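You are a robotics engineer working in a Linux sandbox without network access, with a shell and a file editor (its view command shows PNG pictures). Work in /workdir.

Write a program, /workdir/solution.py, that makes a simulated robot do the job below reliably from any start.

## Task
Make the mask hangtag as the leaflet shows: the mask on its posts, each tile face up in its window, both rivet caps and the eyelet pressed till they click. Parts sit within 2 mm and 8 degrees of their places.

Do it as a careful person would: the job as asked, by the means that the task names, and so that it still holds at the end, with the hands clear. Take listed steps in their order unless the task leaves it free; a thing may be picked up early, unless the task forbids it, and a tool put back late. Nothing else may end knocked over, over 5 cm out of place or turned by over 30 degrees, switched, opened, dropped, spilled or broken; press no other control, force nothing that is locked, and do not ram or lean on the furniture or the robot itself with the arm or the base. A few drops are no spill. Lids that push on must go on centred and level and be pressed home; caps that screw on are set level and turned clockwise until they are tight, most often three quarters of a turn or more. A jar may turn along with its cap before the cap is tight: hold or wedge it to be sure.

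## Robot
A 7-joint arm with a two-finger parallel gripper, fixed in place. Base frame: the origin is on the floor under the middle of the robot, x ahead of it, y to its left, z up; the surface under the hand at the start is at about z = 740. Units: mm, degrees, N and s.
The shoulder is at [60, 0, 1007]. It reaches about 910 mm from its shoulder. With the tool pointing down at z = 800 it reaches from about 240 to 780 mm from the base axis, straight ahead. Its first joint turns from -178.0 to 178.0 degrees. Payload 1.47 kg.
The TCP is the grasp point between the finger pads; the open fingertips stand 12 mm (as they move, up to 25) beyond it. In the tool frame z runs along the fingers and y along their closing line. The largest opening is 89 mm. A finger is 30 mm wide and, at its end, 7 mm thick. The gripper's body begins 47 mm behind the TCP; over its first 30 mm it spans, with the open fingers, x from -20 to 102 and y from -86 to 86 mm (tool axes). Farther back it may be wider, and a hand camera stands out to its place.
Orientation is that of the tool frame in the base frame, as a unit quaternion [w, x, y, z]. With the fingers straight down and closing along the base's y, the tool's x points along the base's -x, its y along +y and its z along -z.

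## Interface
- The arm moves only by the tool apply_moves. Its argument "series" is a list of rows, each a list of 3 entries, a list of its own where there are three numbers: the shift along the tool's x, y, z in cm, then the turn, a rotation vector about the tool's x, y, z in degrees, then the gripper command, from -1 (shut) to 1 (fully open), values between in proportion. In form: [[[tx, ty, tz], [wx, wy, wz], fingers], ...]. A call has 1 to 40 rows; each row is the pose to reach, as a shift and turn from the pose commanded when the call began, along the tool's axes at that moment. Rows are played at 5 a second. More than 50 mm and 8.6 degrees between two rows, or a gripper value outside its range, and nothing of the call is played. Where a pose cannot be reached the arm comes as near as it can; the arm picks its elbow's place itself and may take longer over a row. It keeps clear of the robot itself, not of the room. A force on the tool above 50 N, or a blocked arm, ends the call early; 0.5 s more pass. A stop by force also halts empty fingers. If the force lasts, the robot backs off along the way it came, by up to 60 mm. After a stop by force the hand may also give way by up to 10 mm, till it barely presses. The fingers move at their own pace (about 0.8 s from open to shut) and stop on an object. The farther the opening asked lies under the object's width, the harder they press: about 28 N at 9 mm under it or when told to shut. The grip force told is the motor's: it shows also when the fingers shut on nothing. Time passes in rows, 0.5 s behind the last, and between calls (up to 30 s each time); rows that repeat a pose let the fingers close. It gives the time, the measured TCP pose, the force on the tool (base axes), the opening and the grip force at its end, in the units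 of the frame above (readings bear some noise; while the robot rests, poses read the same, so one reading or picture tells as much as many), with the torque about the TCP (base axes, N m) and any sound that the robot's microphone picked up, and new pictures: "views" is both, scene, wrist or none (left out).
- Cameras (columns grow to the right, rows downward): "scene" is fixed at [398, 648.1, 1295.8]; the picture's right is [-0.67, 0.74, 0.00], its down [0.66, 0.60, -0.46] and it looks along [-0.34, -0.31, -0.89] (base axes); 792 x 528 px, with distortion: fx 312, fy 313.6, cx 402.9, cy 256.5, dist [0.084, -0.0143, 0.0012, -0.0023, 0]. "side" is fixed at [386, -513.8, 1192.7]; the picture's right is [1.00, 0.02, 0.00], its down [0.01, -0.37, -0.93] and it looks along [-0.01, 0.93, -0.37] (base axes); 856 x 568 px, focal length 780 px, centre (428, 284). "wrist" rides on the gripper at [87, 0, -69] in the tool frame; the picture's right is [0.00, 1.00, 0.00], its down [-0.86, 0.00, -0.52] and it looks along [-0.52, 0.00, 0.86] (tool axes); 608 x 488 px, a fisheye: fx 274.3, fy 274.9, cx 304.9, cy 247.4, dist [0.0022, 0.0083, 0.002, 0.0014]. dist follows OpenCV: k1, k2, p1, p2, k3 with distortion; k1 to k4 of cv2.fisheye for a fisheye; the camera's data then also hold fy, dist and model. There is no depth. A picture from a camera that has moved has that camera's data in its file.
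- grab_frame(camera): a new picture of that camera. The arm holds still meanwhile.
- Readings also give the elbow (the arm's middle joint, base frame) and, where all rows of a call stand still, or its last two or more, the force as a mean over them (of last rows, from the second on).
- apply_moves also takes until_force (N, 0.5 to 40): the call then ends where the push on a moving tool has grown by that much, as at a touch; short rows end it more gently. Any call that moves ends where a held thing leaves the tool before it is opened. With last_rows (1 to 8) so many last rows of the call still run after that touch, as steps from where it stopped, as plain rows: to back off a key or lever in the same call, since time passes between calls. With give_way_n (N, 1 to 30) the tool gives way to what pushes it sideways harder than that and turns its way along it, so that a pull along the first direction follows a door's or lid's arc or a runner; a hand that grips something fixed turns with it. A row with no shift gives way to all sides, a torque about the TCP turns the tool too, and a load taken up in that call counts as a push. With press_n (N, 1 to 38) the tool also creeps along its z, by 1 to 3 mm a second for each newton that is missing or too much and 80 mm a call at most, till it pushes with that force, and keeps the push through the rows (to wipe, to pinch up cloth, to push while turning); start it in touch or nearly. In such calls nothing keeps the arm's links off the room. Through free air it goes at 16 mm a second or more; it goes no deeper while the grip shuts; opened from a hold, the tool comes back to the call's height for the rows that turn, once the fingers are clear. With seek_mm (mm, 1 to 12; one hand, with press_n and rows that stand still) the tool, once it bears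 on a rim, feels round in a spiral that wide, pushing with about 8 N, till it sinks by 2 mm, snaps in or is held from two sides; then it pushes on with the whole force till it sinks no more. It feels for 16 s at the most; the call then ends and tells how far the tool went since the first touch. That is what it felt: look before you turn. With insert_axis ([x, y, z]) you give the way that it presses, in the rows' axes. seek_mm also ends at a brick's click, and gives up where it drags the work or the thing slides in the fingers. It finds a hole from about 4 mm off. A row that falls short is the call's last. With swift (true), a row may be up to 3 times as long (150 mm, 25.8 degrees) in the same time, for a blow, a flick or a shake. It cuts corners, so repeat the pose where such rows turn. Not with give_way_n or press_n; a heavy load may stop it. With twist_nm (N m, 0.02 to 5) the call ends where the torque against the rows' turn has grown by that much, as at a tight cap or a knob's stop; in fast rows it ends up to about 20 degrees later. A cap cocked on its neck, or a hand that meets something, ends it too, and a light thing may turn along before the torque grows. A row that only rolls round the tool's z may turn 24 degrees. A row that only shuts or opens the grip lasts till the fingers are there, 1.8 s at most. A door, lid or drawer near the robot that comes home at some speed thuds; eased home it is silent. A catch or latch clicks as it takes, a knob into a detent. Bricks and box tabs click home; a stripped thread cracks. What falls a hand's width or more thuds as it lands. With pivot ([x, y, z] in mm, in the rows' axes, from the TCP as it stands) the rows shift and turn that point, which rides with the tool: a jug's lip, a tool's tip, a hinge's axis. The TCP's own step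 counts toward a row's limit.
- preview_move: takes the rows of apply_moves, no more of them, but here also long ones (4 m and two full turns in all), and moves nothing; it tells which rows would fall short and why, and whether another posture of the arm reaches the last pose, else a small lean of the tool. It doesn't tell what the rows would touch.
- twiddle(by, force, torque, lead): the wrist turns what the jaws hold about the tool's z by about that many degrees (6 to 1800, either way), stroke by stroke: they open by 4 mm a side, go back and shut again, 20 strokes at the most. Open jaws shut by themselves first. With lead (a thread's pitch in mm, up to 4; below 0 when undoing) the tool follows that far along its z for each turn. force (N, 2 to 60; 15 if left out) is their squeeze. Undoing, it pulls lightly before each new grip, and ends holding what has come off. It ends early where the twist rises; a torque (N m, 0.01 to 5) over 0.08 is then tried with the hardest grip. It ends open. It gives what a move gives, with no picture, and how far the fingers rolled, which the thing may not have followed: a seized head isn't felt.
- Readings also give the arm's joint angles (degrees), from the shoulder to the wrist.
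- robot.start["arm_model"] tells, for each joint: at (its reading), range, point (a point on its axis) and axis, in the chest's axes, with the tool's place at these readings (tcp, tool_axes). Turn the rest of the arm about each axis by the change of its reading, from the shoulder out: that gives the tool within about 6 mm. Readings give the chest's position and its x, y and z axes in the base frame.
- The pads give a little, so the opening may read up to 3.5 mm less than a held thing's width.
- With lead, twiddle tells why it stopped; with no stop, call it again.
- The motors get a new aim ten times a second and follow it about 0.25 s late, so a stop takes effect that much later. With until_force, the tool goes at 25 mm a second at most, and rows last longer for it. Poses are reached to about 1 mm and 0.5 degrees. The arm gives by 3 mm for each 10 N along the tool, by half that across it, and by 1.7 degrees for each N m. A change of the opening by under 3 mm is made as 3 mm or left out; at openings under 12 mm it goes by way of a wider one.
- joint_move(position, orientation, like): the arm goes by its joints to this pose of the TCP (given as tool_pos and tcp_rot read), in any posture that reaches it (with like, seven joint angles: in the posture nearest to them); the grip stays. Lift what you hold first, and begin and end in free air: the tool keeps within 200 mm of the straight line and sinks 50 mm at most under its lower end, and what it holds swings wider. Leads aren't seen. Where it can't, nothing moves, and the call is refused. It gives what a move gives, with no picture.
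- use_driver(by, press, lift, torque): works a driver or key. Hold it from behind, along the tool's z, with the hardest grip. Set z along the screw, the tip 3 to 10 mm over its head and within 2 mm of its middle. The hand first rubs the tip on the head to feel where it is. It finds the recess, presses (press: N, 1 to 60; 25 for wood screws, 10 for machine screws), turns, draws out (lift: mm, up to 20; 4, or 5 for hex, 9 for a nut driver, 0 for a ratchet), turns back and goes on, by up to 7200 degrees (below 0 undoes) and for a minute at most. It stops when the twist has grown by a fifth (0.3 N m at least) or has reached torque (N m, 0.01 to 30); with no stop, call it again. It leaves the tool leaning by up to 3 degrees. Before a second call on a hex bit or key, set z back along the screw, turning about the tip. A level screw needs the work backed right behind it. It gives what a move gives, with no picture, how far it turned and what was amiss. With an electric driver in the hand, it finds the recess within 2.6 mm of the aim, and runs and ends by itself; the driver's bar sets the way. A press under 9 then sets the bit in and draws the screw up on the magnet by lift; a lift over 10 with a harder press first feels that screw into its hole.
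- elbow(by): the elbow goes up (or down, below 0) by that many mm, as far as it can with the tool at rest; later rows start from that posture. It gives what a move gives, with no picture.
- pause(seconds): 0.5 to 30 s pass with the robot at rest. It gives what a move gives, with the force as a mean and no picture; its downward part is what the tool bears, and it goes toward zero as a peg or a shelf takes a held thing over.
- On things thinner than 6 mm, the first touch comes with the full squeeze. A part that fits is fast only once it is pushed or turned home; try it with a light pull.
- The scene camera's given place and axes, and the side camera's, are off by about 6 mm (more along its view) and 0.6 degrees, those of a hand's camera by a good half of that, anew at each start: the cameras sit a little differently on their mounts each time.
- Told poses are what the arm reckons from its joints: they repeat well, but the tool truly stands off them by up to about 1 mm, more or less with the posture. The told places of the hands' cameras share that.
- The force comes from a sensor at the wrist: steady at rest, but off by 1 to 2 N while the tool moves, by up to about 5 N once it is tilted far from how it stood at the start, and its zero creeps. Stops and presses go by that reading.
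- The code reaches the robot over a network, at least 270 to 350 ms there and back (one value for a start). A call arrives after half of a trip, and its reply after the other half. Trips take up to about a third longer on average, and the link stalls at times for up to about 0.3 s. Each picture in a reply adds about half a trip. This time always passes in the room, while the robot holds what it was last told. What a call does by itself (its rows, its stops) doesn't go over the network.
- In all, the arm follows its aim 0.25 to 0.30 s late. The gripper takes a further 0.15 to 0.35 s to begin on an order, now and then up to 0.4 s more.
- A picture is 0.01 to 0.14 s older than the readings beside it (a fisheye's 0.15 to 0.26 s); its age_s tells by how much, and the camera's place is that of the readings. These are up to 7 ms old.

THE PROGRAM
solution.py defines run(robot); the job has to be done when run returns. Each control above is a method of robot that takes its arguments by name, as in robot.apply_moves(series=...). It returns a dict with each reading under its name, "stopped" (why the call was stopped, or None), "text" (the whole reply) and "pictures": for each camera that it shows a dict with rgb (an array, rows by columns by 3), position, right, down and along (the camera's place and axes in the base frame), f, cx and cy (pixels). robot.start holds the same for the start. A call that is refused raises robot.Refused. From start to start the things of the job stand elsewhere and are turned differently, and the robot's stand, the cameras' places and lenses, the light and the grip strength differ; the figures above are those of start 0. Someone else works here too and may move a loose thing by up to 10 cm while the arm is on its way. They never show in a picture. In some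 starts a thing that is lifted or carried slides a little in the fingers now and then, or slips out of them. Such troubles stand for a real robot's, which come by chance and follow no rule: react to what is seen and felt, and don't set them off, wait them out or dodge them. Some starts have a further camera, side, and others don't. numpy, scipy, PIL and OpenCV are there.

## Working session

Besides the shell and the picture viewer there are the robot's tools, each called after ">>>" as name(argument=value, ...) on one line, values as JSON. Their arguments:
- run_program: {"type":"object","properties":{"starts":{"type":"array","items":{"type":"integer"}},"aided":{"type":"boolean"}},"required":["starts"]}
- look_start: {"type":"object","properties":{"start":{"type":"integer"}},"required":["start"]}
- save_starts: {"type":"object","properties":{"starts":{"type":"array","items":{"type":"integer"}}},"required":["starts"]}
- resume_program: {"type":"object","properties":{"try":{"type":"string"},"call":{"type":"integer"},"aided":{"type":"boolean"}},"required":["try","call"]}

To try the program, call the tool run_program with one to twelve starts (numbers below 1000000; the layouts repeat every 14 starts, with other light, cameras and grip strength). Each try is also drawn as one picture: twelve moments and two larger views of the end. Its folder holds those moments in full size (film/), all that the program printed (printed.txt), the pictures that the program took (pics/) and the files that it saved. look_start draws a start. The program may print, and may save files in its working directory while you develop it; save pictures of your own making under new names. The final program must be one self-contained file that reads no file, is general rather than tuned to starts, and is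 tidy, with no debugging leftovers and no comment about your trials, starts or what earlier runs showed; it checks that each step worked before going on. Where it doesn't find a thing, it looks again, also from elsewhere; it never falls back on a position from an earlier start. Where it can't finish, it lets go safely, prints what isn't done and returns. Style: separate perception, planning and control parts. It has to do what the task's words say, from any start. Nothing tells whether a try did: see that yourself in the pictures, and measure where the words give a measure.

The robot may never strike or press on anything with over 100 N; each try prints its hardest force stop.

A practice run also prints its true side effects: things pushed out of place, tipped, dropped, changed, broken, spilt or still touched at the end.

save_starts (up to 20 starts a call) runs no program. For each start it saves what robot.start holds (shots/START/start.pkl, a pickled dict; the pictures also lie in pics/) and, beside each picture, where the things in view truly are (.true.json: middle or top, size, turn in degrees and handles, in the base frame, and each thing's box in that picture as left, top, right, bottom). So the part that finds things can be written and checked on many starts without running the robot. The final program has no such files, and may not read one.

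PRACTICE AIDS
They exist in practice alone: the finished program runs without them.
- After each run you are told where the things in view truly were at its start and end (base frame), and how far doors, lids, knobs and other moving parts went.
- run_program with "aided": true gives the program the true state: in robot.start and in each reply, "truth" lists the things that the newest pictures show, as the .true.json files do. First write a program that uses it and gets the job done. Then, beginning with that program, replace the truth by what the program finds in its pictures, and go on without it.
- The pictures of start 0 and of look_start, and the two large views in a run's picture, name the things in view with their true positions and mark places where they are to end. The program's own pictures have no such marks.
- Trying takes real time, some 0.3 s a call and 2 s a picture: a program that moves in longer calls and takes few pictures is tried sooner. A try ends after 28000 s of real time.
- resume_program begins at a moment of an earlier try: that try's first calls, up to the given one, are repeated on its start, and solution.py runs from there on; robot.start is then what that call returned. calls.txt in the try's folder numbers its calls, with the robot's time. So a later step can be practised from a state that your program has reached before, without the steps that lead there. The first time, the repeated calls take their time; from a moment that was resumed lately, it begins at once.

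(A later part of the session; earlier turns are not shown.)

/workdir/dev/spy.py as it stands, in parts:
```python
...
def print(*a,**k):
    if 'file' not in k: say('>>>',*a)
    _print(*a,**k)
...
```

>>> run_program(starts=[200,201,202,203,204,205,206])

```text
start 200: the program ran to its end; ended at 373 s after 150 calls; force stops 0; side effects: none; picture: runs/031_start200/film.png
truly, at the start (base frame, mm): chipboard mask middle [329.0, 473.0, 756.0], turned -44.0 degrees; round tile middle [256.0, 339.0, 745.0], turned 74.0 degrees; square tile middle [559.0, 29.0, 745.0], turned -178.0 degrees; oval tile middle [550.0, 262.0, 745.0], turned -138.0 degrees; oblong tile middle [676.0, 47.0, 745.0], turned 40.0 degrees; arched tile middle [480.0, 195.0, 745.0], turned 142.0 degrees; triangular tile middle [576.0, 81.0, 745.0], turned 82.0 degrees; rivet cap middle [206.0, 286.0, 745.0], turned -103.0 degrees; rivet cap middle [260.0, 396.0, 745.0], turned 147.0 degrees; eyelet middle [349.0, 408.0, 745.0], turned 97.0 degrees; jumbo hangtag middle [428.0, 315.0, 757.0], turned -45.0 degrees; hangtag leaflet middle [549.0, 519.0, 873.0], turned -47.0 degrees
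truly, at the end (base frame, mm): chipboard mask middle [385.0, 299.0, 757.0], turned -45.0 degrees; round tile middle [493.0, 330.0, 757.0], turned 59.0 degrees; square tile middle [473.0, 310.0, 757.0], turned -135.0 degrees; oval tile middle [453.0, 291.0, 757.0], turned 135.0 degrees; oblong tile middle [434.0, 270.0, 757.0], turned 135.0 degrees; arched tile middle [414.0, 250.0, 757.0], turned -44.0 degrees; triangular tile middle [392.0, 232.0, 757.0], turned 75.0 degrees; rivet cap middle [362.0, 276.0, 764.0], turned -13.0 degrees; rivet cap middle [405.0, 320.0, 764.0], turned -123.0 degrees; eyelet middle [491.0, 378.0, 755.0], turned -90.0 degrees; jumbo hangtag middle [428.0, 315.0, 757.0], turned -45.0 degrees; hangtag leaflet middle [549.0, 519.0, 873.0], turned -47.0 degrees
The hangtag is complete.

start 201: the program ran to its end; ended at 386 s after 150 calls; force stops 0; side effects: none; picture: runs/031_start201/film.png
truly, at the start (base frame, mm): chipboard mask middle [351.0, 495.0, 756.0], turned -47.0 degrees; round tile middle [319.0, 406.0, 745.0], turned -128.0 degrees; square tile middle [597.0, 316.0, 745.0], turned 112.0 degrees; oval tile middle [548.0, 186.0, 745.0], turned 139.0 degrees; oblong tile middle [747.0, 96.0, 745.0], turned -117.0 degrees; arched tile middle [454.0, 114.0, 745.0], turned 129.0 degrees; triangular tile middle [630.0, 222.0, 745.0], turned 42.0 degrees; rivet cap middle [432.0, 479.0, 745.0], turned 29.0 degrees; rivet cap middle [288.0, 356.0, 745.0], turned -2.0 degrees; eyelet middle [288.0, 438.0, 745.0], turned 68.0 degrees; spacer middle [746.0, -102.0, 744.0], turned -45.0 degrees; spacer middle [792.0, -148.0, 744.0], turned -45.0 degrees; blue ring middle [813.0, -49.0, 749.0],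 turned -45.0 degrees
truly, at the end (base frame, mm): chipboard mask middle [419.0, 334.0, 757.0], turned -45.0 degrees; round tile middle [527.0, 366.0, 757.0], turned 174.0 degrees; square tile middle [508.0, 346.0, 757.0], turned 46.0 degrees; oval tile middle [488.0, 326.0, 757.0], turned 135.0 degrees; oblong tile middle [468.0, 307.0, 757.0], turned -45.0 degrees; arched tile middle [448.0, 287.0, 757.0], turned -44.0 degrees; triangular tile middle [426.0, 267.0, 757.0], turned 75.0 degrees; rivet cap middle [440.0, 356.0, 764.0], turned -90.0 degrees; rivet cap middle [396.0, 312.0, 764.0], turned 89.0 degrees; eyelet middle [526.0, 414.0, 755.0], turned -6.0 degrees; jumbo hangtag middle [463.0, 351.0, 757.0], turned -45.0 degrees; hangtag leaflet middle [722.0, 533.0, 873.0], turned -43.0 degrees
The hangtag is complete.

start 202: the program ran to its end; ended at 444 s after 162 calls; force stops 0; side effects: none; picture: runs/031_start202/film.png
truly, at the start (base frame, mm): chipboard mask middle [285.0, 654.0, 756.0], turned -35.0 degrees; round tile middle [243.0, 499.0, 745.0], turned -159.0 degrees; square tile middle [548.0, 403.0, 745.0], turned 79.0 degrees; oval tile middle [602.0, 233.0, 745.0], turned -58.0 degrees; oblong tile middle [634.0, 393.0, 745.0], turned -6.0 degrees; arched tile middle [474.0, 376.0, 745.0], turned -6.0 degrees; triangular tile middle [450.0, 277.0, 745.0], turned 58.0 degrees; rivet cap middle [554.0, 501.0, 745.0], turned -60.0 degrees; rivet cap middle [180.0, 450.0, 745.0], turned -55.0 degrees; eyelet middle [277.0, 380.0, 745.0], turned -96.0 degrees; spacer middle [675.0, 39.0, 744.0], turned -45.0 degrees; jumbo hangtag middle [392.0, 492.0, 757.0], turned -45.0 degrees
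truly, at the end (base frame, mm): chipboard mask middle [349.0, 476.0, 757.0], turned -45.0 degrees; round tile middle [457.0, 507.0, 757.0], turned -175.0 degrees; square tile middle [438.0, 487.0, 757.0], turned 135.0 degrees; oval tile middle [418.0, 467.0, 757.0], turned 135.0 degrees; oblong tile middle [398.0, 447.0, 757.0], turned 135.0 degrees; arched tile middle [378.0, 428.0, 757.0], turned -45.0 degrees; triangular tile middle [356.0, 408.0, 757.0], turned 76.0 degrees; rivet cap middle [369.0, 497.0, 764.0], turned 122.0 degrees; rivet cap middle [326.0, 453.0, 764.0], turned 81.0 degrees; eyelet middle [456.0, 555.0, 755.0], turned 58.0 degrees; jumbo hangtag middle [393.0, 492.0, 757.0], turned -45.0 degrees; hangtag leaflet middle [518.0, 781.0, 873.0], turned -43.0 degrees
upper rivet cap: it no longer lies where it was seen
The hangtag is complete.

start 203: the program ran to its end; ended at 390 s after 152 calls; force stops 0; side effects: none; picture: runs/031_start203/film.png
truly, at the start (base frame, mm): chipboard mask middle [389.0, 545.0, 756.0], turned -45.0 degrees; round tile middle [702.0, 133.0, 745.0], turned -45.0 degrees; square tile middle [527.0, 213.0, 745.0], turned 113.0 degrees; oval tile middle [603.0, 77.0, 745.0], turned 116.0 degrees; oblong tile middle [357.0, 385.0, 745.0], turned 26.0 degrees; arched tile middle [757.0, 260.0, 745.0], turned -174.0 degrees; triangular tile middle [628.0, 300.0, 745.0], turned -11.0 degrees; rivet cap middle [403.0, 459.0, 745.0], turned 146.0 degrees; rivet cap middle [261.0, 472.0, 745.0], turned 73.0 degrees; eyelet middle [290.0, 593.0, 745.0], turned -54.0 degrees; jumbo hangtag middle [498.0, 386.0, 757.0], turned -45.0 degrees
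truly, at the end (base frame, mm): chipboard mask middle [455.0, 370.0, 757.0], turned -45.0 degrees; round tile middle [563.0, 401.0, 757.0], turned -16.0 degrees; square tile middle [543.0, 381.0, 757.0], turned 135.0 degrees; oval tile middle [523.0, 361.0, 757.0], turned 135.0 degrees; oblong tile middle [504.0, 341.0, 757.0], turned -45.0 degrees; arched tile middle [484.0, 321.0, 757.0], turned -45.0 degrees; triangular tile middle [466.0, 303.0, 757.0], turned -45.0 degrees; rivet cap middle [475.0, 391.0, 764.0], turned 99.0 degrees; rivet cap middle [432.0, 347.0, 764.0], turned 149.0 degrees; eyelet middle [562.0, 449.0, 755.0], turned -98.0 degrees; jumbo hangtag middle [499.0, 386.0, 757.0], turned -45.0 degrees; hangtag leaflet middle [630.0, 602.0, 873.0], turned -47.0 degrees
The hangtag is complete.

start 204: the program ran to its end; ended at 378 s after 153 calls; force stops 0; side effects: none; picture: runs/031_start204/film.png
truly, at the start (base frame, mm): chipboard mask middle [424.0, 578.0, 756.0], turned -22.0 degrees; round tile middle [647.0, 273.0, 745.0], turned 8.0 degrees; square tile middle [711.0, 259.0, 745.0], turned -17.0 degrees; oval tile middle [547.0, 238.0, 745.0], turned -127.0 degrees; oblong tile middle [383.0, 452.0, 745.0], turned 8.0 degrees; arched tile middle [515.0, 550.0, 745.0], turned -125.0 degrees; triangular tile middle [604.0, 219.0, 745.0], turned 122.0 degrees; rivet cap middle [368.0, 361.0, 745.0], turned -132.0 degrees; rivet cap middle [343.0, 608.0, 745.0], turned 57.0 degrees; eyelet middle [241.0, 551.0, 745.0], turned -105.0 degrees
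truly, at the end (base frame, mm): chipboard mask middle [490.0, 405.0, 757.0], turned -45.0 degrees; round tile middle [599.0, 436.0, 757.0], turned 22.0 degrees; square tile middle [578.0, 416.0, 757.0], turned 45.0 degrees; oval tile middle [559.0, 396.0, 757.0], turned 135.0 degrees; oblong tile middle [539.0, 377.0, 757.0], turned -45.0 degrees; arched tile middle [519.0, 357.0, 757.0], turned -45.0 degrees; triangular tile middle [500.0, 335.0, 757.0], turned -165.0 degrees; rivet cap middle [511.0, 426.0, 764.0], turned -87.0 degrees; rivet cap middle [467.0, 383.0, 764.0], turned 131.0 degrees; eyelet middle [597.0, 484.0, 755.0], turned -1.0 degrees; jumbo hangtag middle [534.0, 421.0, 757.0], turned -45.0 degrees; hangtag leaflet middle [650.0, 718.0, 873.0], turned -54.0 degrees
The hangtag is complete.

start 205: the program ran to its end; ended at 566 s after 207 calls; force stops 0; side effects: none; picture: runs/031_start205/film.png
truly, at the start (base frame, mm): chipboard mask middle [380.0, 617.0, 756.0], turned -47.0 degrees; round tile middle [373.0, 319.0, 745.0], turned -56.0 degrees; square tile middle [274.0, 403.0, 745.0], turned -81.0 degrees; oval tile middle [567.0, 227.0, 745.0], turned 63.0 degrees; oblong tile middle [559.0, 110.0, 745.0], turned -133.0 degrees; arched tile middle [653.0, 323.0, 745.0], turned 5.0 degrees; triangular tile middle [493.0, 288.0, 745.0], turned -173.0 degrees; rivet cap middle [262.0, 696.0, 745.0], turned -153.0 degrees; rivet cap middle [291.0, 488.0, 745.0], turned 165.0 degrees; eyelet middle [238.0, 455.0, 745.0], turned -41.0 degrees; jumbo hangtag middle [498.0, 456.0, 757.0], turned -45.0 degrees
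truly, at the end (base frame, mm): chipboard mask middle [454.0, 441.0, 757.0], turned -45.0 degrees; round tile middle [563.0, 471.0, 757.0], turned -62.0 degrees; square tile middle [543.0, 451.0, 757.0], turned -45.0 degrees; oval tile middle [523.0, 431.0, 757.0], turned -45.0 degrees; oblong tile middle [503.0, 412.0, 757.0], turned -45.0 degrees; arched tile middle [484.0, 392.0, 757.0], turned -44.0 degrees; triangular tile middle [465.0, 370.0, 757.0], turned -165.0 degrees; rivet cap middle [432.0, 418.0, 764.0], turned -168.0 degrees; rivet cap middle [476.0, 461.0, 764.0], turned -165.0 degrees; eyelet middle [562.0, 519.0, 755.0], turned -57.0 degrees; jumbo hangtag middle [499.0, 456.0, 757.0], turned -45.0 degrees; hangtag leaflet middle [771.0, 603.0, 873.0], turned -54.0 degrees
round tile: it slipped
oval tile: it slipped
oblong tile: it slipped
oblong tile: it slipped
The hangtag is complete.

start 206: the program ran to its end; ended at 391 s after 153 calls; force stops 0; side effects: none; picture: runs/031_start206/film.png
truly, at the start (base frame, mm): chipboard mask middle [389.0, 615.0, 756.0], turned -45.0 degrees; round tile middle [392.0, 499.0, 745.0], turned -38.0 degrees; square tile middle [669.0, 248.0, 745.0], turned -142.0 degrees; oval tile middle [352.0, 341.0, 745.0], turned -116.0 degrees; oblong tile middle [553.0, 158.0, 745.0], turned 145.0 degrees; arched tile middle [799.0, 315.0, 745.0], turned -150.0 degrees; triangular tile middle [588.0, 280.0, 745.0], turned -93.0 degrees; rivet cap middle [463.0, 260.0, 745.0], turned -30.0 degrees; rivet cap middle [308.0, 502.0, 745.0], turned 171.0 degrees; eyelet middle [282.0, 455.0, 745.0], turned -73.0 degrees
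truly, at the end (base frame, mm): chipboard mask middle [455.0, 440.0, 757.0], turned -45.0 degrees; round tile middle [563.0, 471.0, 757.0], turned -53.0 degrees; square tile middle [543.0, 452.0, 757.0], turned -45.0 degrees; oval tile middle [523.0, 432.0, 757.0], turned 135.0 degrees; oblong tile middle [503.0, 412.0, 757.0], turned 135.0 degrees; arched tile middle [484.0, 392.0, 757.0], turned -45.0 degrees; triangular tile middle [466.0, 374.0, 757.0], turned -45.0 degrees; rivet cap middle [432.0, 418.0, 764.0], turned 90.0 degrees; rivet cap middle [475.0, 461.0, 764.0], turned -156.0 degrees; eyelet middle [562.0, 520.0, 755.0], turned 47.0 degrees; jumbo hangtag middle [499.0, 457.0, 757.0], turned -45.0 degrees; hangtag leaflet middle [702.0, 659.0, 873.0], turned -38.0 degrees
The hangtag is complete.
```

```bash
cd /workdir; ls runs/031_start205/film | tr '\n' ' '; ls runs/031_start205/pics | tail -3; python3 - <<'EOF'
import cv2,glob
ims=[]
for s in range(200,207):
    f=sorted(glob.glob(f'/workdir/runs/031_start{s}/pics/*wrist.png'))
    im=cv2.imread(f[-2]); ims.append(cv2.resize(im[90:350,130:480],None,fx=1.1,fy=1.1,interpolation=cv2.INTER_CUBIC))
import numpy as np
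ims.append(ims[0]*0); cv2.imwrite('/workdir/v/ends.png',np.vstack([np.hstack(ims[:4]),np.hstack(ims[4:])]))
EOF
```

```text
00_0s.png 01_25s.png 02_50s.png 03_75s.png 04_100s.png 05_134s.png 06_187s.png 07_236s.png 08_300s.png 09_380s.png 10_484s.png 11_566s.png 249_wrist.png
250_wrist.json
250_wrist.png
```

View /workdir/v/ends.png

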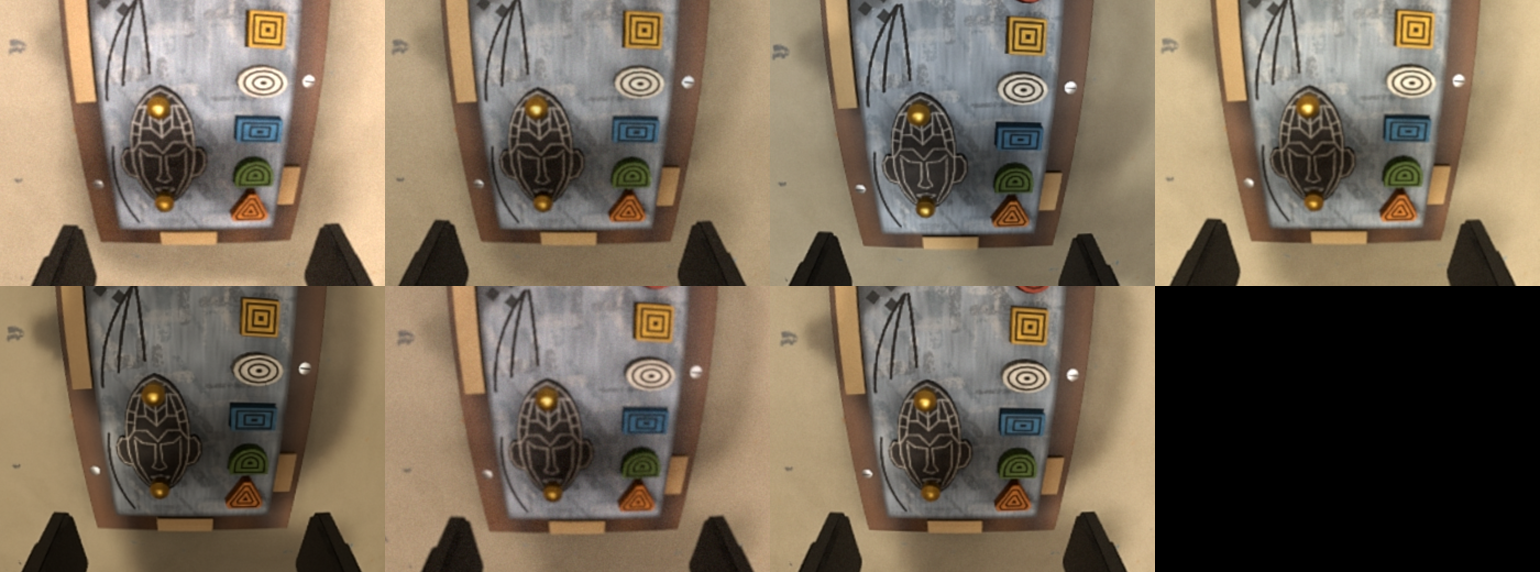

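>>> run_program(starts=[207,208,209,210,211,212,213])

```text
start 207: the program ran to its end; ended at 553 s after 192 calls; force stops 0; side effects: none; picture: runs/032_start207/film.png
truly, at the start (base frame, mm): chipboard mask middle [283.0, 580.0, 756.0], turned -45.0 degrees; round tile middle [433.0, 215.0, 745.0], turned 101.0 degrees; square tile middle [503.0, 385.0, 745.0], turned -32.0 degrees; oval tile middle [625.0, 214.0, 745.0], turned -154.0 degrees; oblong tile middle [549.0, 211.0, 745.0], turned -88.0 degrees; arched tile middle [316.0, 506.0, 745.0], turned -19.0 degrees; triangular tile middle [551.0, 125.0, 745.0], turned -14.0 degrees; rivet cap middle [255.0, 443.0, 745.0], turned 30.0 degrees; rivet cap middle [154.0, 646.0, 745.0], turned -73.0 degrees; eyelet middle [165.0, 699.0, 745.0], turned 40.0 degrees; spacer middle [675.0, -32.0, 744.0], turned -45.0 degrees; spacer middle [721.0, -77.0, 744.0], turned -45.0 degrees; blue ring middle [742.0, 22.0, 749.0], turned -45.0 degrees; spacer middle [767.0, -123.0, 744.0], turned -45.0 degrees; screw handle middle [813.0, -49.0, 767.0], turned -45.0 degrees; green ring middle [806.0, 85.0, 749.0], turned -45.0 degrees
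truly, at the end (base frame, mm): chipboard mask middle [349.0, 406.0, 757.0], turned -45.0 degrees; round tile middle [457.0, 436.0, 757.0], turned 115.0 degrees; square tile middle [437.0, 417.0, 757.0], turned 45.0 degrees; oval tile middle [417.0, 396.0, 757.0], turned -45.0 degrees; oblong tile middle [397.0, 377.0, 757.0], turned -45.0 degrees; arched tile middle [377.0, 357.0, 757.0], turned -44.0 degrees; triangular tile middle [359.0, 339.0, 757.0], turned -45.0 degrees; rivet cap middle [369.0, 426.0, 764.0], turned 162.0 degrees; rivet cap middle [325.0, 383.0, 764.0], turned 48.0 degrees; eyelet middle [455.0, 484.0, 755.0], turned 161.0 degrees; jumbo hangtag middle [392.0, 421.0, 757.0], turned -45.0 degrees; hangtag leaflet middle [558.0, 670.0, 873.0], turned -41.0 degrees
oval tile: it slipped
The hangtag is complete.

start 208: the program ran to its end; ended at 418 s after 156 calls; force stops 0; side effects: none; picture: runs/032_start208/film.png
truly, at the start (base frame, mm): chipboard mask middle [251.0, 535.0, 756.0], turned -50.0 degrees; round tile middle [360.0, 537.0, 745.0], turned -67.0 degrees; square tile middle [178.0, 294.0, 745.0], turned 83.0 degrees; oval tile middle [601.0, 91.0, 745.0], turned -133.0 degrees; oblong tile middle [539.0, 225.0, 745.0], turned -29.0 degrees; arched tile middle [372.0, 240.0, 745.0], turned 77.0 degrees; triangular tile middle [436.0, 251.0, 745.0], turned 84.0 degrees; rivet cap middle [-18.0, 519.0, 745.0], turned 41.0 degrees; rivet cap middle [225.0, 291.0, 745.0], turned -38.0 degrees; eyelet middle [159.0, 368.0, 745.0], turned -46.0 degrees; jumbo hangtag middle [357.0, 386.0, 757.0], turned -45.0 degrees; hangtag leaflet middle [546.0, 549.0, 873.0], turned -45.0 degrees
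truly, at the end (base frame, mm): chipboard mask middle [313.0, 370.0, 757.0], turned -45.0 degrees; round tile middle [422.0, 400.0, 757.0], turned 67.0 degrees; square tile middle [403.0, 381.0, 757.0], turned 135.0 degrees; oval tile middle [382.0, 361.0, 757.0], turned -46.0 degrees; oblong tile middle [362.0, 341.0, 757.0], turned -45.0 degrees; arched tile middle [343.0, 321.0, 757.0], turned -45.0 degrees; triangular tile middle [321.0, 302.0, 757.0], turned 75.0 degrees; rivet cap middle [291.0, 347.0, 764.0], turned 149.0 degrees; rivet cap middle [334.0, 390.0, 764.0], turned 113.0 degrees; eyelet middle [420.0, 448.0, 755.0], turned 90.0 degrees; jumbo hangtag middle [358.0, 385.0, 757.0], turned -45.0 degrees; hangtag leaflet middle [546.0, 549.0, 873.0], turned -45.0 degrees
lower rivet cap: it no longer lies where it was seen
The hangtag is complete.

start 209: the program ran to its end; ended at 374 s after 149 calls; force stops 0; side effects: none; picture: runs/032_start209/film.png
truly, at the start (base frame, mm): chipboard mask middle [560.0, 310.0, 756.0], turned -90.0 degrees; round tile middle [484.0, -93.0, 745.0], turned -100.0 degrees; square tile middle [640.0, -255.0, 745.0], turned -46.0 degrees; oval tile middle [338.0, -10.0, 745.0], turned -177.0 degrees; oblong tile middle [642.0, 31.0, 745.0], turned -173.0 degrees; arched tile middle [340.0, -79.0, 745.0], turned -169.0 degrees; triangular tile middle [499.0, -5.0, 745.0], turned 165.0 degrees; rivet cap middle [375.0, 256.0, 745.0], turned -83.0 degrees; rivet cap middle [548.0, -3.0, 745.0], turned -8.0 degrees; eyelet middle [478.0, 253.0, 745.0], turned 168.0 degrees; jumbo hangtag middle [525.0, 120.0, 757.0], turned -90.0 degrees
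truly, at the end (base frame, mm): chipboard mask middle [483.0, 140.0, 757.0], turned -90.0 degrees; round tile middle [581.0, 85.0, 757.0], turned -70.0 degrees; square tile middle [553.0, 85.0, 757.0], turned 90.0 degrees; oval tile middle [525.0, 85.0, 757.0], turned -90.0 degrees; oblong tile middle [497.0, 85.0, 757.0], turned -89.0 degrees; arched tile middle [469.0, 84.0, 757.0], turned -89.0 degrees; triangular tile middle [443.0, 85.0, 757.0], turned -90.0 degrees; rivet cap middle [451.0, 140.0, 764.0], turned 39.0 degrees; rivet cap middle [512.0, 140.0, 764.0], turned 159.0 degrees; eyelet middle [614.0, 120.0, 755.0], turned -103.0 degrees; jumbo hangtag middle [525.0, 120.0, 757.0], turned -90.0 degrees; hangtag leaflet middle [806.0, 0.0, 873.0], turned -99.0 degrees
The hangtag is complete.

start 210: the program ran to its end; ended at 419 s after 162 calls; force stops 0; side effects: none; picture: runs/032_start210/film.png
truly, at the start (base frame, mm): chipboard mask middle [283.0, 509.0, 756.0], turned -45.0 degrees; round tile middle [500.0, 92.0, 745.0], turned 174.0 degrees; square tile middle [433.0, 79.0, 745.0], turned 79.0 degrees; oval tile middle [539.0, 231.0, 745.0], turned 63.0 degrees; oblong tile middle [481.0, 213.0, 745.0], turned 136.0 degrees; arched tile middle [592.0, 131.0, 745.0], turned 61.0 degrees; triangular tile middle [396.0, 187.0, 745.0], turned 113.0 degrees; rivet cap middle [472.0, 259.0, 745.0], turned -121.0 degrees; rivet cap middle [171.0, 306.0, 745.0], turned 133.0 degrees; eyelet middle [162.0, 531.0, 745.0], turned 36.0 degrees; spacer middle [675.0, -102.0, 744.0], turned -45.0 degrees; blue ring middle [742.0, -49.0, 749.0], turned -45.0 degrees; spacer middle [721.0, -148.0, 744.0], turned -45.0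 degrees; green ring middle [806.0, 14.0, 749.0], turned -45.0 degrees
truly, at the end (base frame, mm): chipboard mask middle [349.0, 335.0, 757.0], turned -45.0 degrees; round tile middle [457.0, 365.0, 757.0], turned -157.0 degrees; square tile middle [438.0, 346.0, 757.0], turned 135.0 degrees; oval tile middle [418.0, 326.0, 757.0], turned -45.0 degrees; oblong tile middle [397.0, 306.0, 757.0], turned 136.0 degrees; arched tile middle [378.0, 286.0, 757.0], turned -44.0 degrees; triangular tile middle [356.0, 267.0, 757.0], turned 75.0 degrees; rivet cap middle [369.0, 355.0, 764.0], turned -61.0 degrees; rivet cap middle [326.0, 312.0, 764.0], turned 147.0 degrees; eyelet middle [456.0, 413.0, 755.0], turned -28.0 degrees; jumbo hangtag middle [393.0, 350.0, 757.0], turned -45.0 degrees; hangtag leaflet middle [609.0, 608.0, 873.0], turned -44.0 degrees
eyelet: it slipped
The hangtag is complete.

start 211: the program ran to its end; ended at 381 s after 158 calls; force stops 0; side effects: none; picture: runs/032_start211/film.png
truly, at the start (base frame, mm): chipboard mask middle [246.0, 624.0, 756.0], turned -40.0 degrees; round tile middle [433.0, 330.0, 745.0], turned -129.0 degrees; square tile middle [528.0, 287.0, 745.0], turned -116.0 degrees; oval tile middle [537.0, 375.0, 745.0], turned 36.0 degrees; oblong tile middle [214.0, 344.0, 745.0], turned -114.0 degrees; arched tile middle [262.0, 515.0, 745.0], turned -82.0 degrees; triangular tile middle [343.0, 203.0, 745.0], turned -96.0 degrees; rivet cap middle [388.0, 319.0, 745.0], turned -125.0 degrees; rivet cap middle [285.0, 716.0, 745.0], turned 1.0 degrees; eyelet middle [183.0, 535.0, 745.0], turned 137.0 degrees
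truly, at the end (base frame, mm): chipboard mask middle [313.0, 441.0, 757.0], turned -45.0 degrees; round tile middle [421.0, 471.0, 757.0], turned -113.0 degrees; square tile middle [402.0, 451.0, 757.0], turned -45.0 degrees; oval tile middle [382.0, 431.0, 757.0], turned -45.0 degrees; oblong tile middle [363.0, 412.0, 757.0], turned 135.0 degrees; arched tile middle [342.0, 392.0, 757.0], turned -44.0 degrees; triangular tile middle [321.0, 373.0, 757.0], turned 75.0 degrees; rivet cap middle [334.0, 461.0, 764.0], turned 36.0 degrees; rivet cap middle [291.0, 418.0, 764.0], turned 120.0 degrees; eyelet middle [420.0, 519.0, 755.0], turned -88.0 degrees; jumbo hangtag middle [357.0, 456.0, 757.0], turned -45.0 degrees; hangtag leaflet middle [637.0, 569.0, 873.0], turned -30.0 degrees
The hangtag is complete.

start 212: the program ran to its end; ended at 453 s after 163 calls; force stops 0; side effects: none; picture: runs/032_start212/film.png
truly, at the start (base frame, mm): chipboard mask middle [323.0, 546.0, 756.0], turned -41.0 degrees; round tile middle [543.0, 295.0, 745.0], turned 61.0 degrees; square tile middle [478.0, 99.0, 745.0], turned 126.0 degrees; oval tile middle [450.0, 226.0, 745.0], turned -54.0 degrees; oblong tile middle [619.0, 123.0, 745.0], turned -129.0 degrees; arched tile middle [701.0, 100.0, 745.0], turned 15.0 degrees; triangular tile middle [488.0, 284.0, 745.0], turned -112.0 degrees; rivet cap middle [400.0, 582.0, 745.0], turned -180.0 degrees; rivet cap middle [252.0, 624.0, 745.0], turned -12.0 degrees; eyelet middle [225.0, 430.0, 745.0], turned 149.0 degrees; jumbo hangtag middle [428.0, 385.0, 757.0], turned -45.0 degrees; hangtag leaflet middle [574.0, 643.0, 873.0], turned -56.0 degrees
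truly, at the end (base frame, mm): chipboard mask middle [384.0, 369.0, 757.0], turned -45.0 degrees; round tile middle [492.0, 400.0, 757.0], turned 77.0 degrees; square tile middle [472.0, 380.0, 757.0], turned -135.0 degrees; oval tile middle [453.0, 360.0, 757.0], turned -45.0 degrees; oblong tile middle [432.0, 340.0, 757.0], turned -45.0 degrees; arched tile middle [413.0, 320.0, 757.0], turned -45.0 degrees; triangular tile middle [394.0, 298.0, 757.0], turned -165.0 degrees; rivet cap middle [404.0, 390.0, 764.0], turned 121.0 degrees; rivet cap middle [361.0, 346.0, 764.0], turned 3.0 degrees; eyelet middle [491.0, 448.0, 755.0], turned -76.0 degrees; jumbo hangtag middle [428.0, 385.0, 757.0], turned -45.0 degrees; hangtag leaflet middle [574.0, 643.0, 873.0], turned -56.0 degrees
square tile: the fingers closed to 0 mm, not to 19 mm
oblong tile: it slipped
The hangtag is complete.

start 213: the program ran to its end; ended at 404 s after 163 calls; force stops 0; side effects: none; picture: runs/032_start213/film.png
truly, at the start (base frame, mm): chipboard mask middle [389.0, 615.0, 756.0], turned -45.0 degrees; round tile middle [556.0, 368.0, 745.0], turned 79.0 degrees; square tile middle [587.0, 339.0, 745.0], turned -82.0 degrees; oval tile middle [506.0, 283.0, 745.0], turned -144.0 degrees; oblong tile middle [763.0, 303.0, 745.0], turned 75.0 degrees; arched tile middle [637.0, 196.0, 745.0], turned 8.0 degrees; triangular tile middle [660.0, 252.0, 745.0], turned 58.0 degrees; rivet cap middle [300.0, 759.0, 745.0], turned 166.0 degrees; rivet cap middle [184.0, 514.0, 745.0], turned -92.0 degrees; eyelet middle [270.0, 672.0, 745.0], turned -51.0 degrees
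truly, at the end (base frame, mm): chipboard mask middle [454.0, 440.0, 757.0], turned -45.0 degrees; round tile middle [563.0, 471.0, 757.0], turned 80.0 degrees; square tile middle [543.0, 451.0, 757.0], turned -45.0 degrees; oval tile middle [524.0, 431.0, 757.0], turned 135.0 degrees; oblong tile middle [504.0, 411.0, 757.0], turned 135.0 degrees; arched tile middle [484.0, 392.0, 757.0], turned -46.0 degrees; triangular tile middle [462.0, 373.0, 757.0], turned 75.0 degrees; rivet cap middle [432.0, 418.0, 764.0], turned -179.0 degrees; rivet cap middle [475.0, 461.0, 764.0], turned -77.0 degrees; eyelet middle [562.0, 519.0, 755.0], turned -63.0 degrees; jumbo hangtag middle [499.0, 456.0, 757.0], turned -45.0 degrees; hangtag leaflet middle [746.0, 615.0, 873.0], turned -37.0 degrees
The hangtag is complete.
```

```bash
cd /workdir && ls -l solution.py && wc -l solution.py && python3 -c "import ast;t=ast.parse(open('solution.py').read());print('parses; run defined:',any(isinstance(n,ast.FunctionDef) and n.name=='run' for n in t.body))" && echo '--- file access / truth / debug matches:' && (grep -nE "\bopen\(|imwrite|imread|np\.load|np\.save|pickle|truth|DEBUG" solution.py || echo none)
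```

```text
-rw-r--r-- 1 agent agent 89750 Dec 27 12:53 solution.py
1884 solution.py
parses; run defined: True
--- file access / truth / debug matches:
none
```

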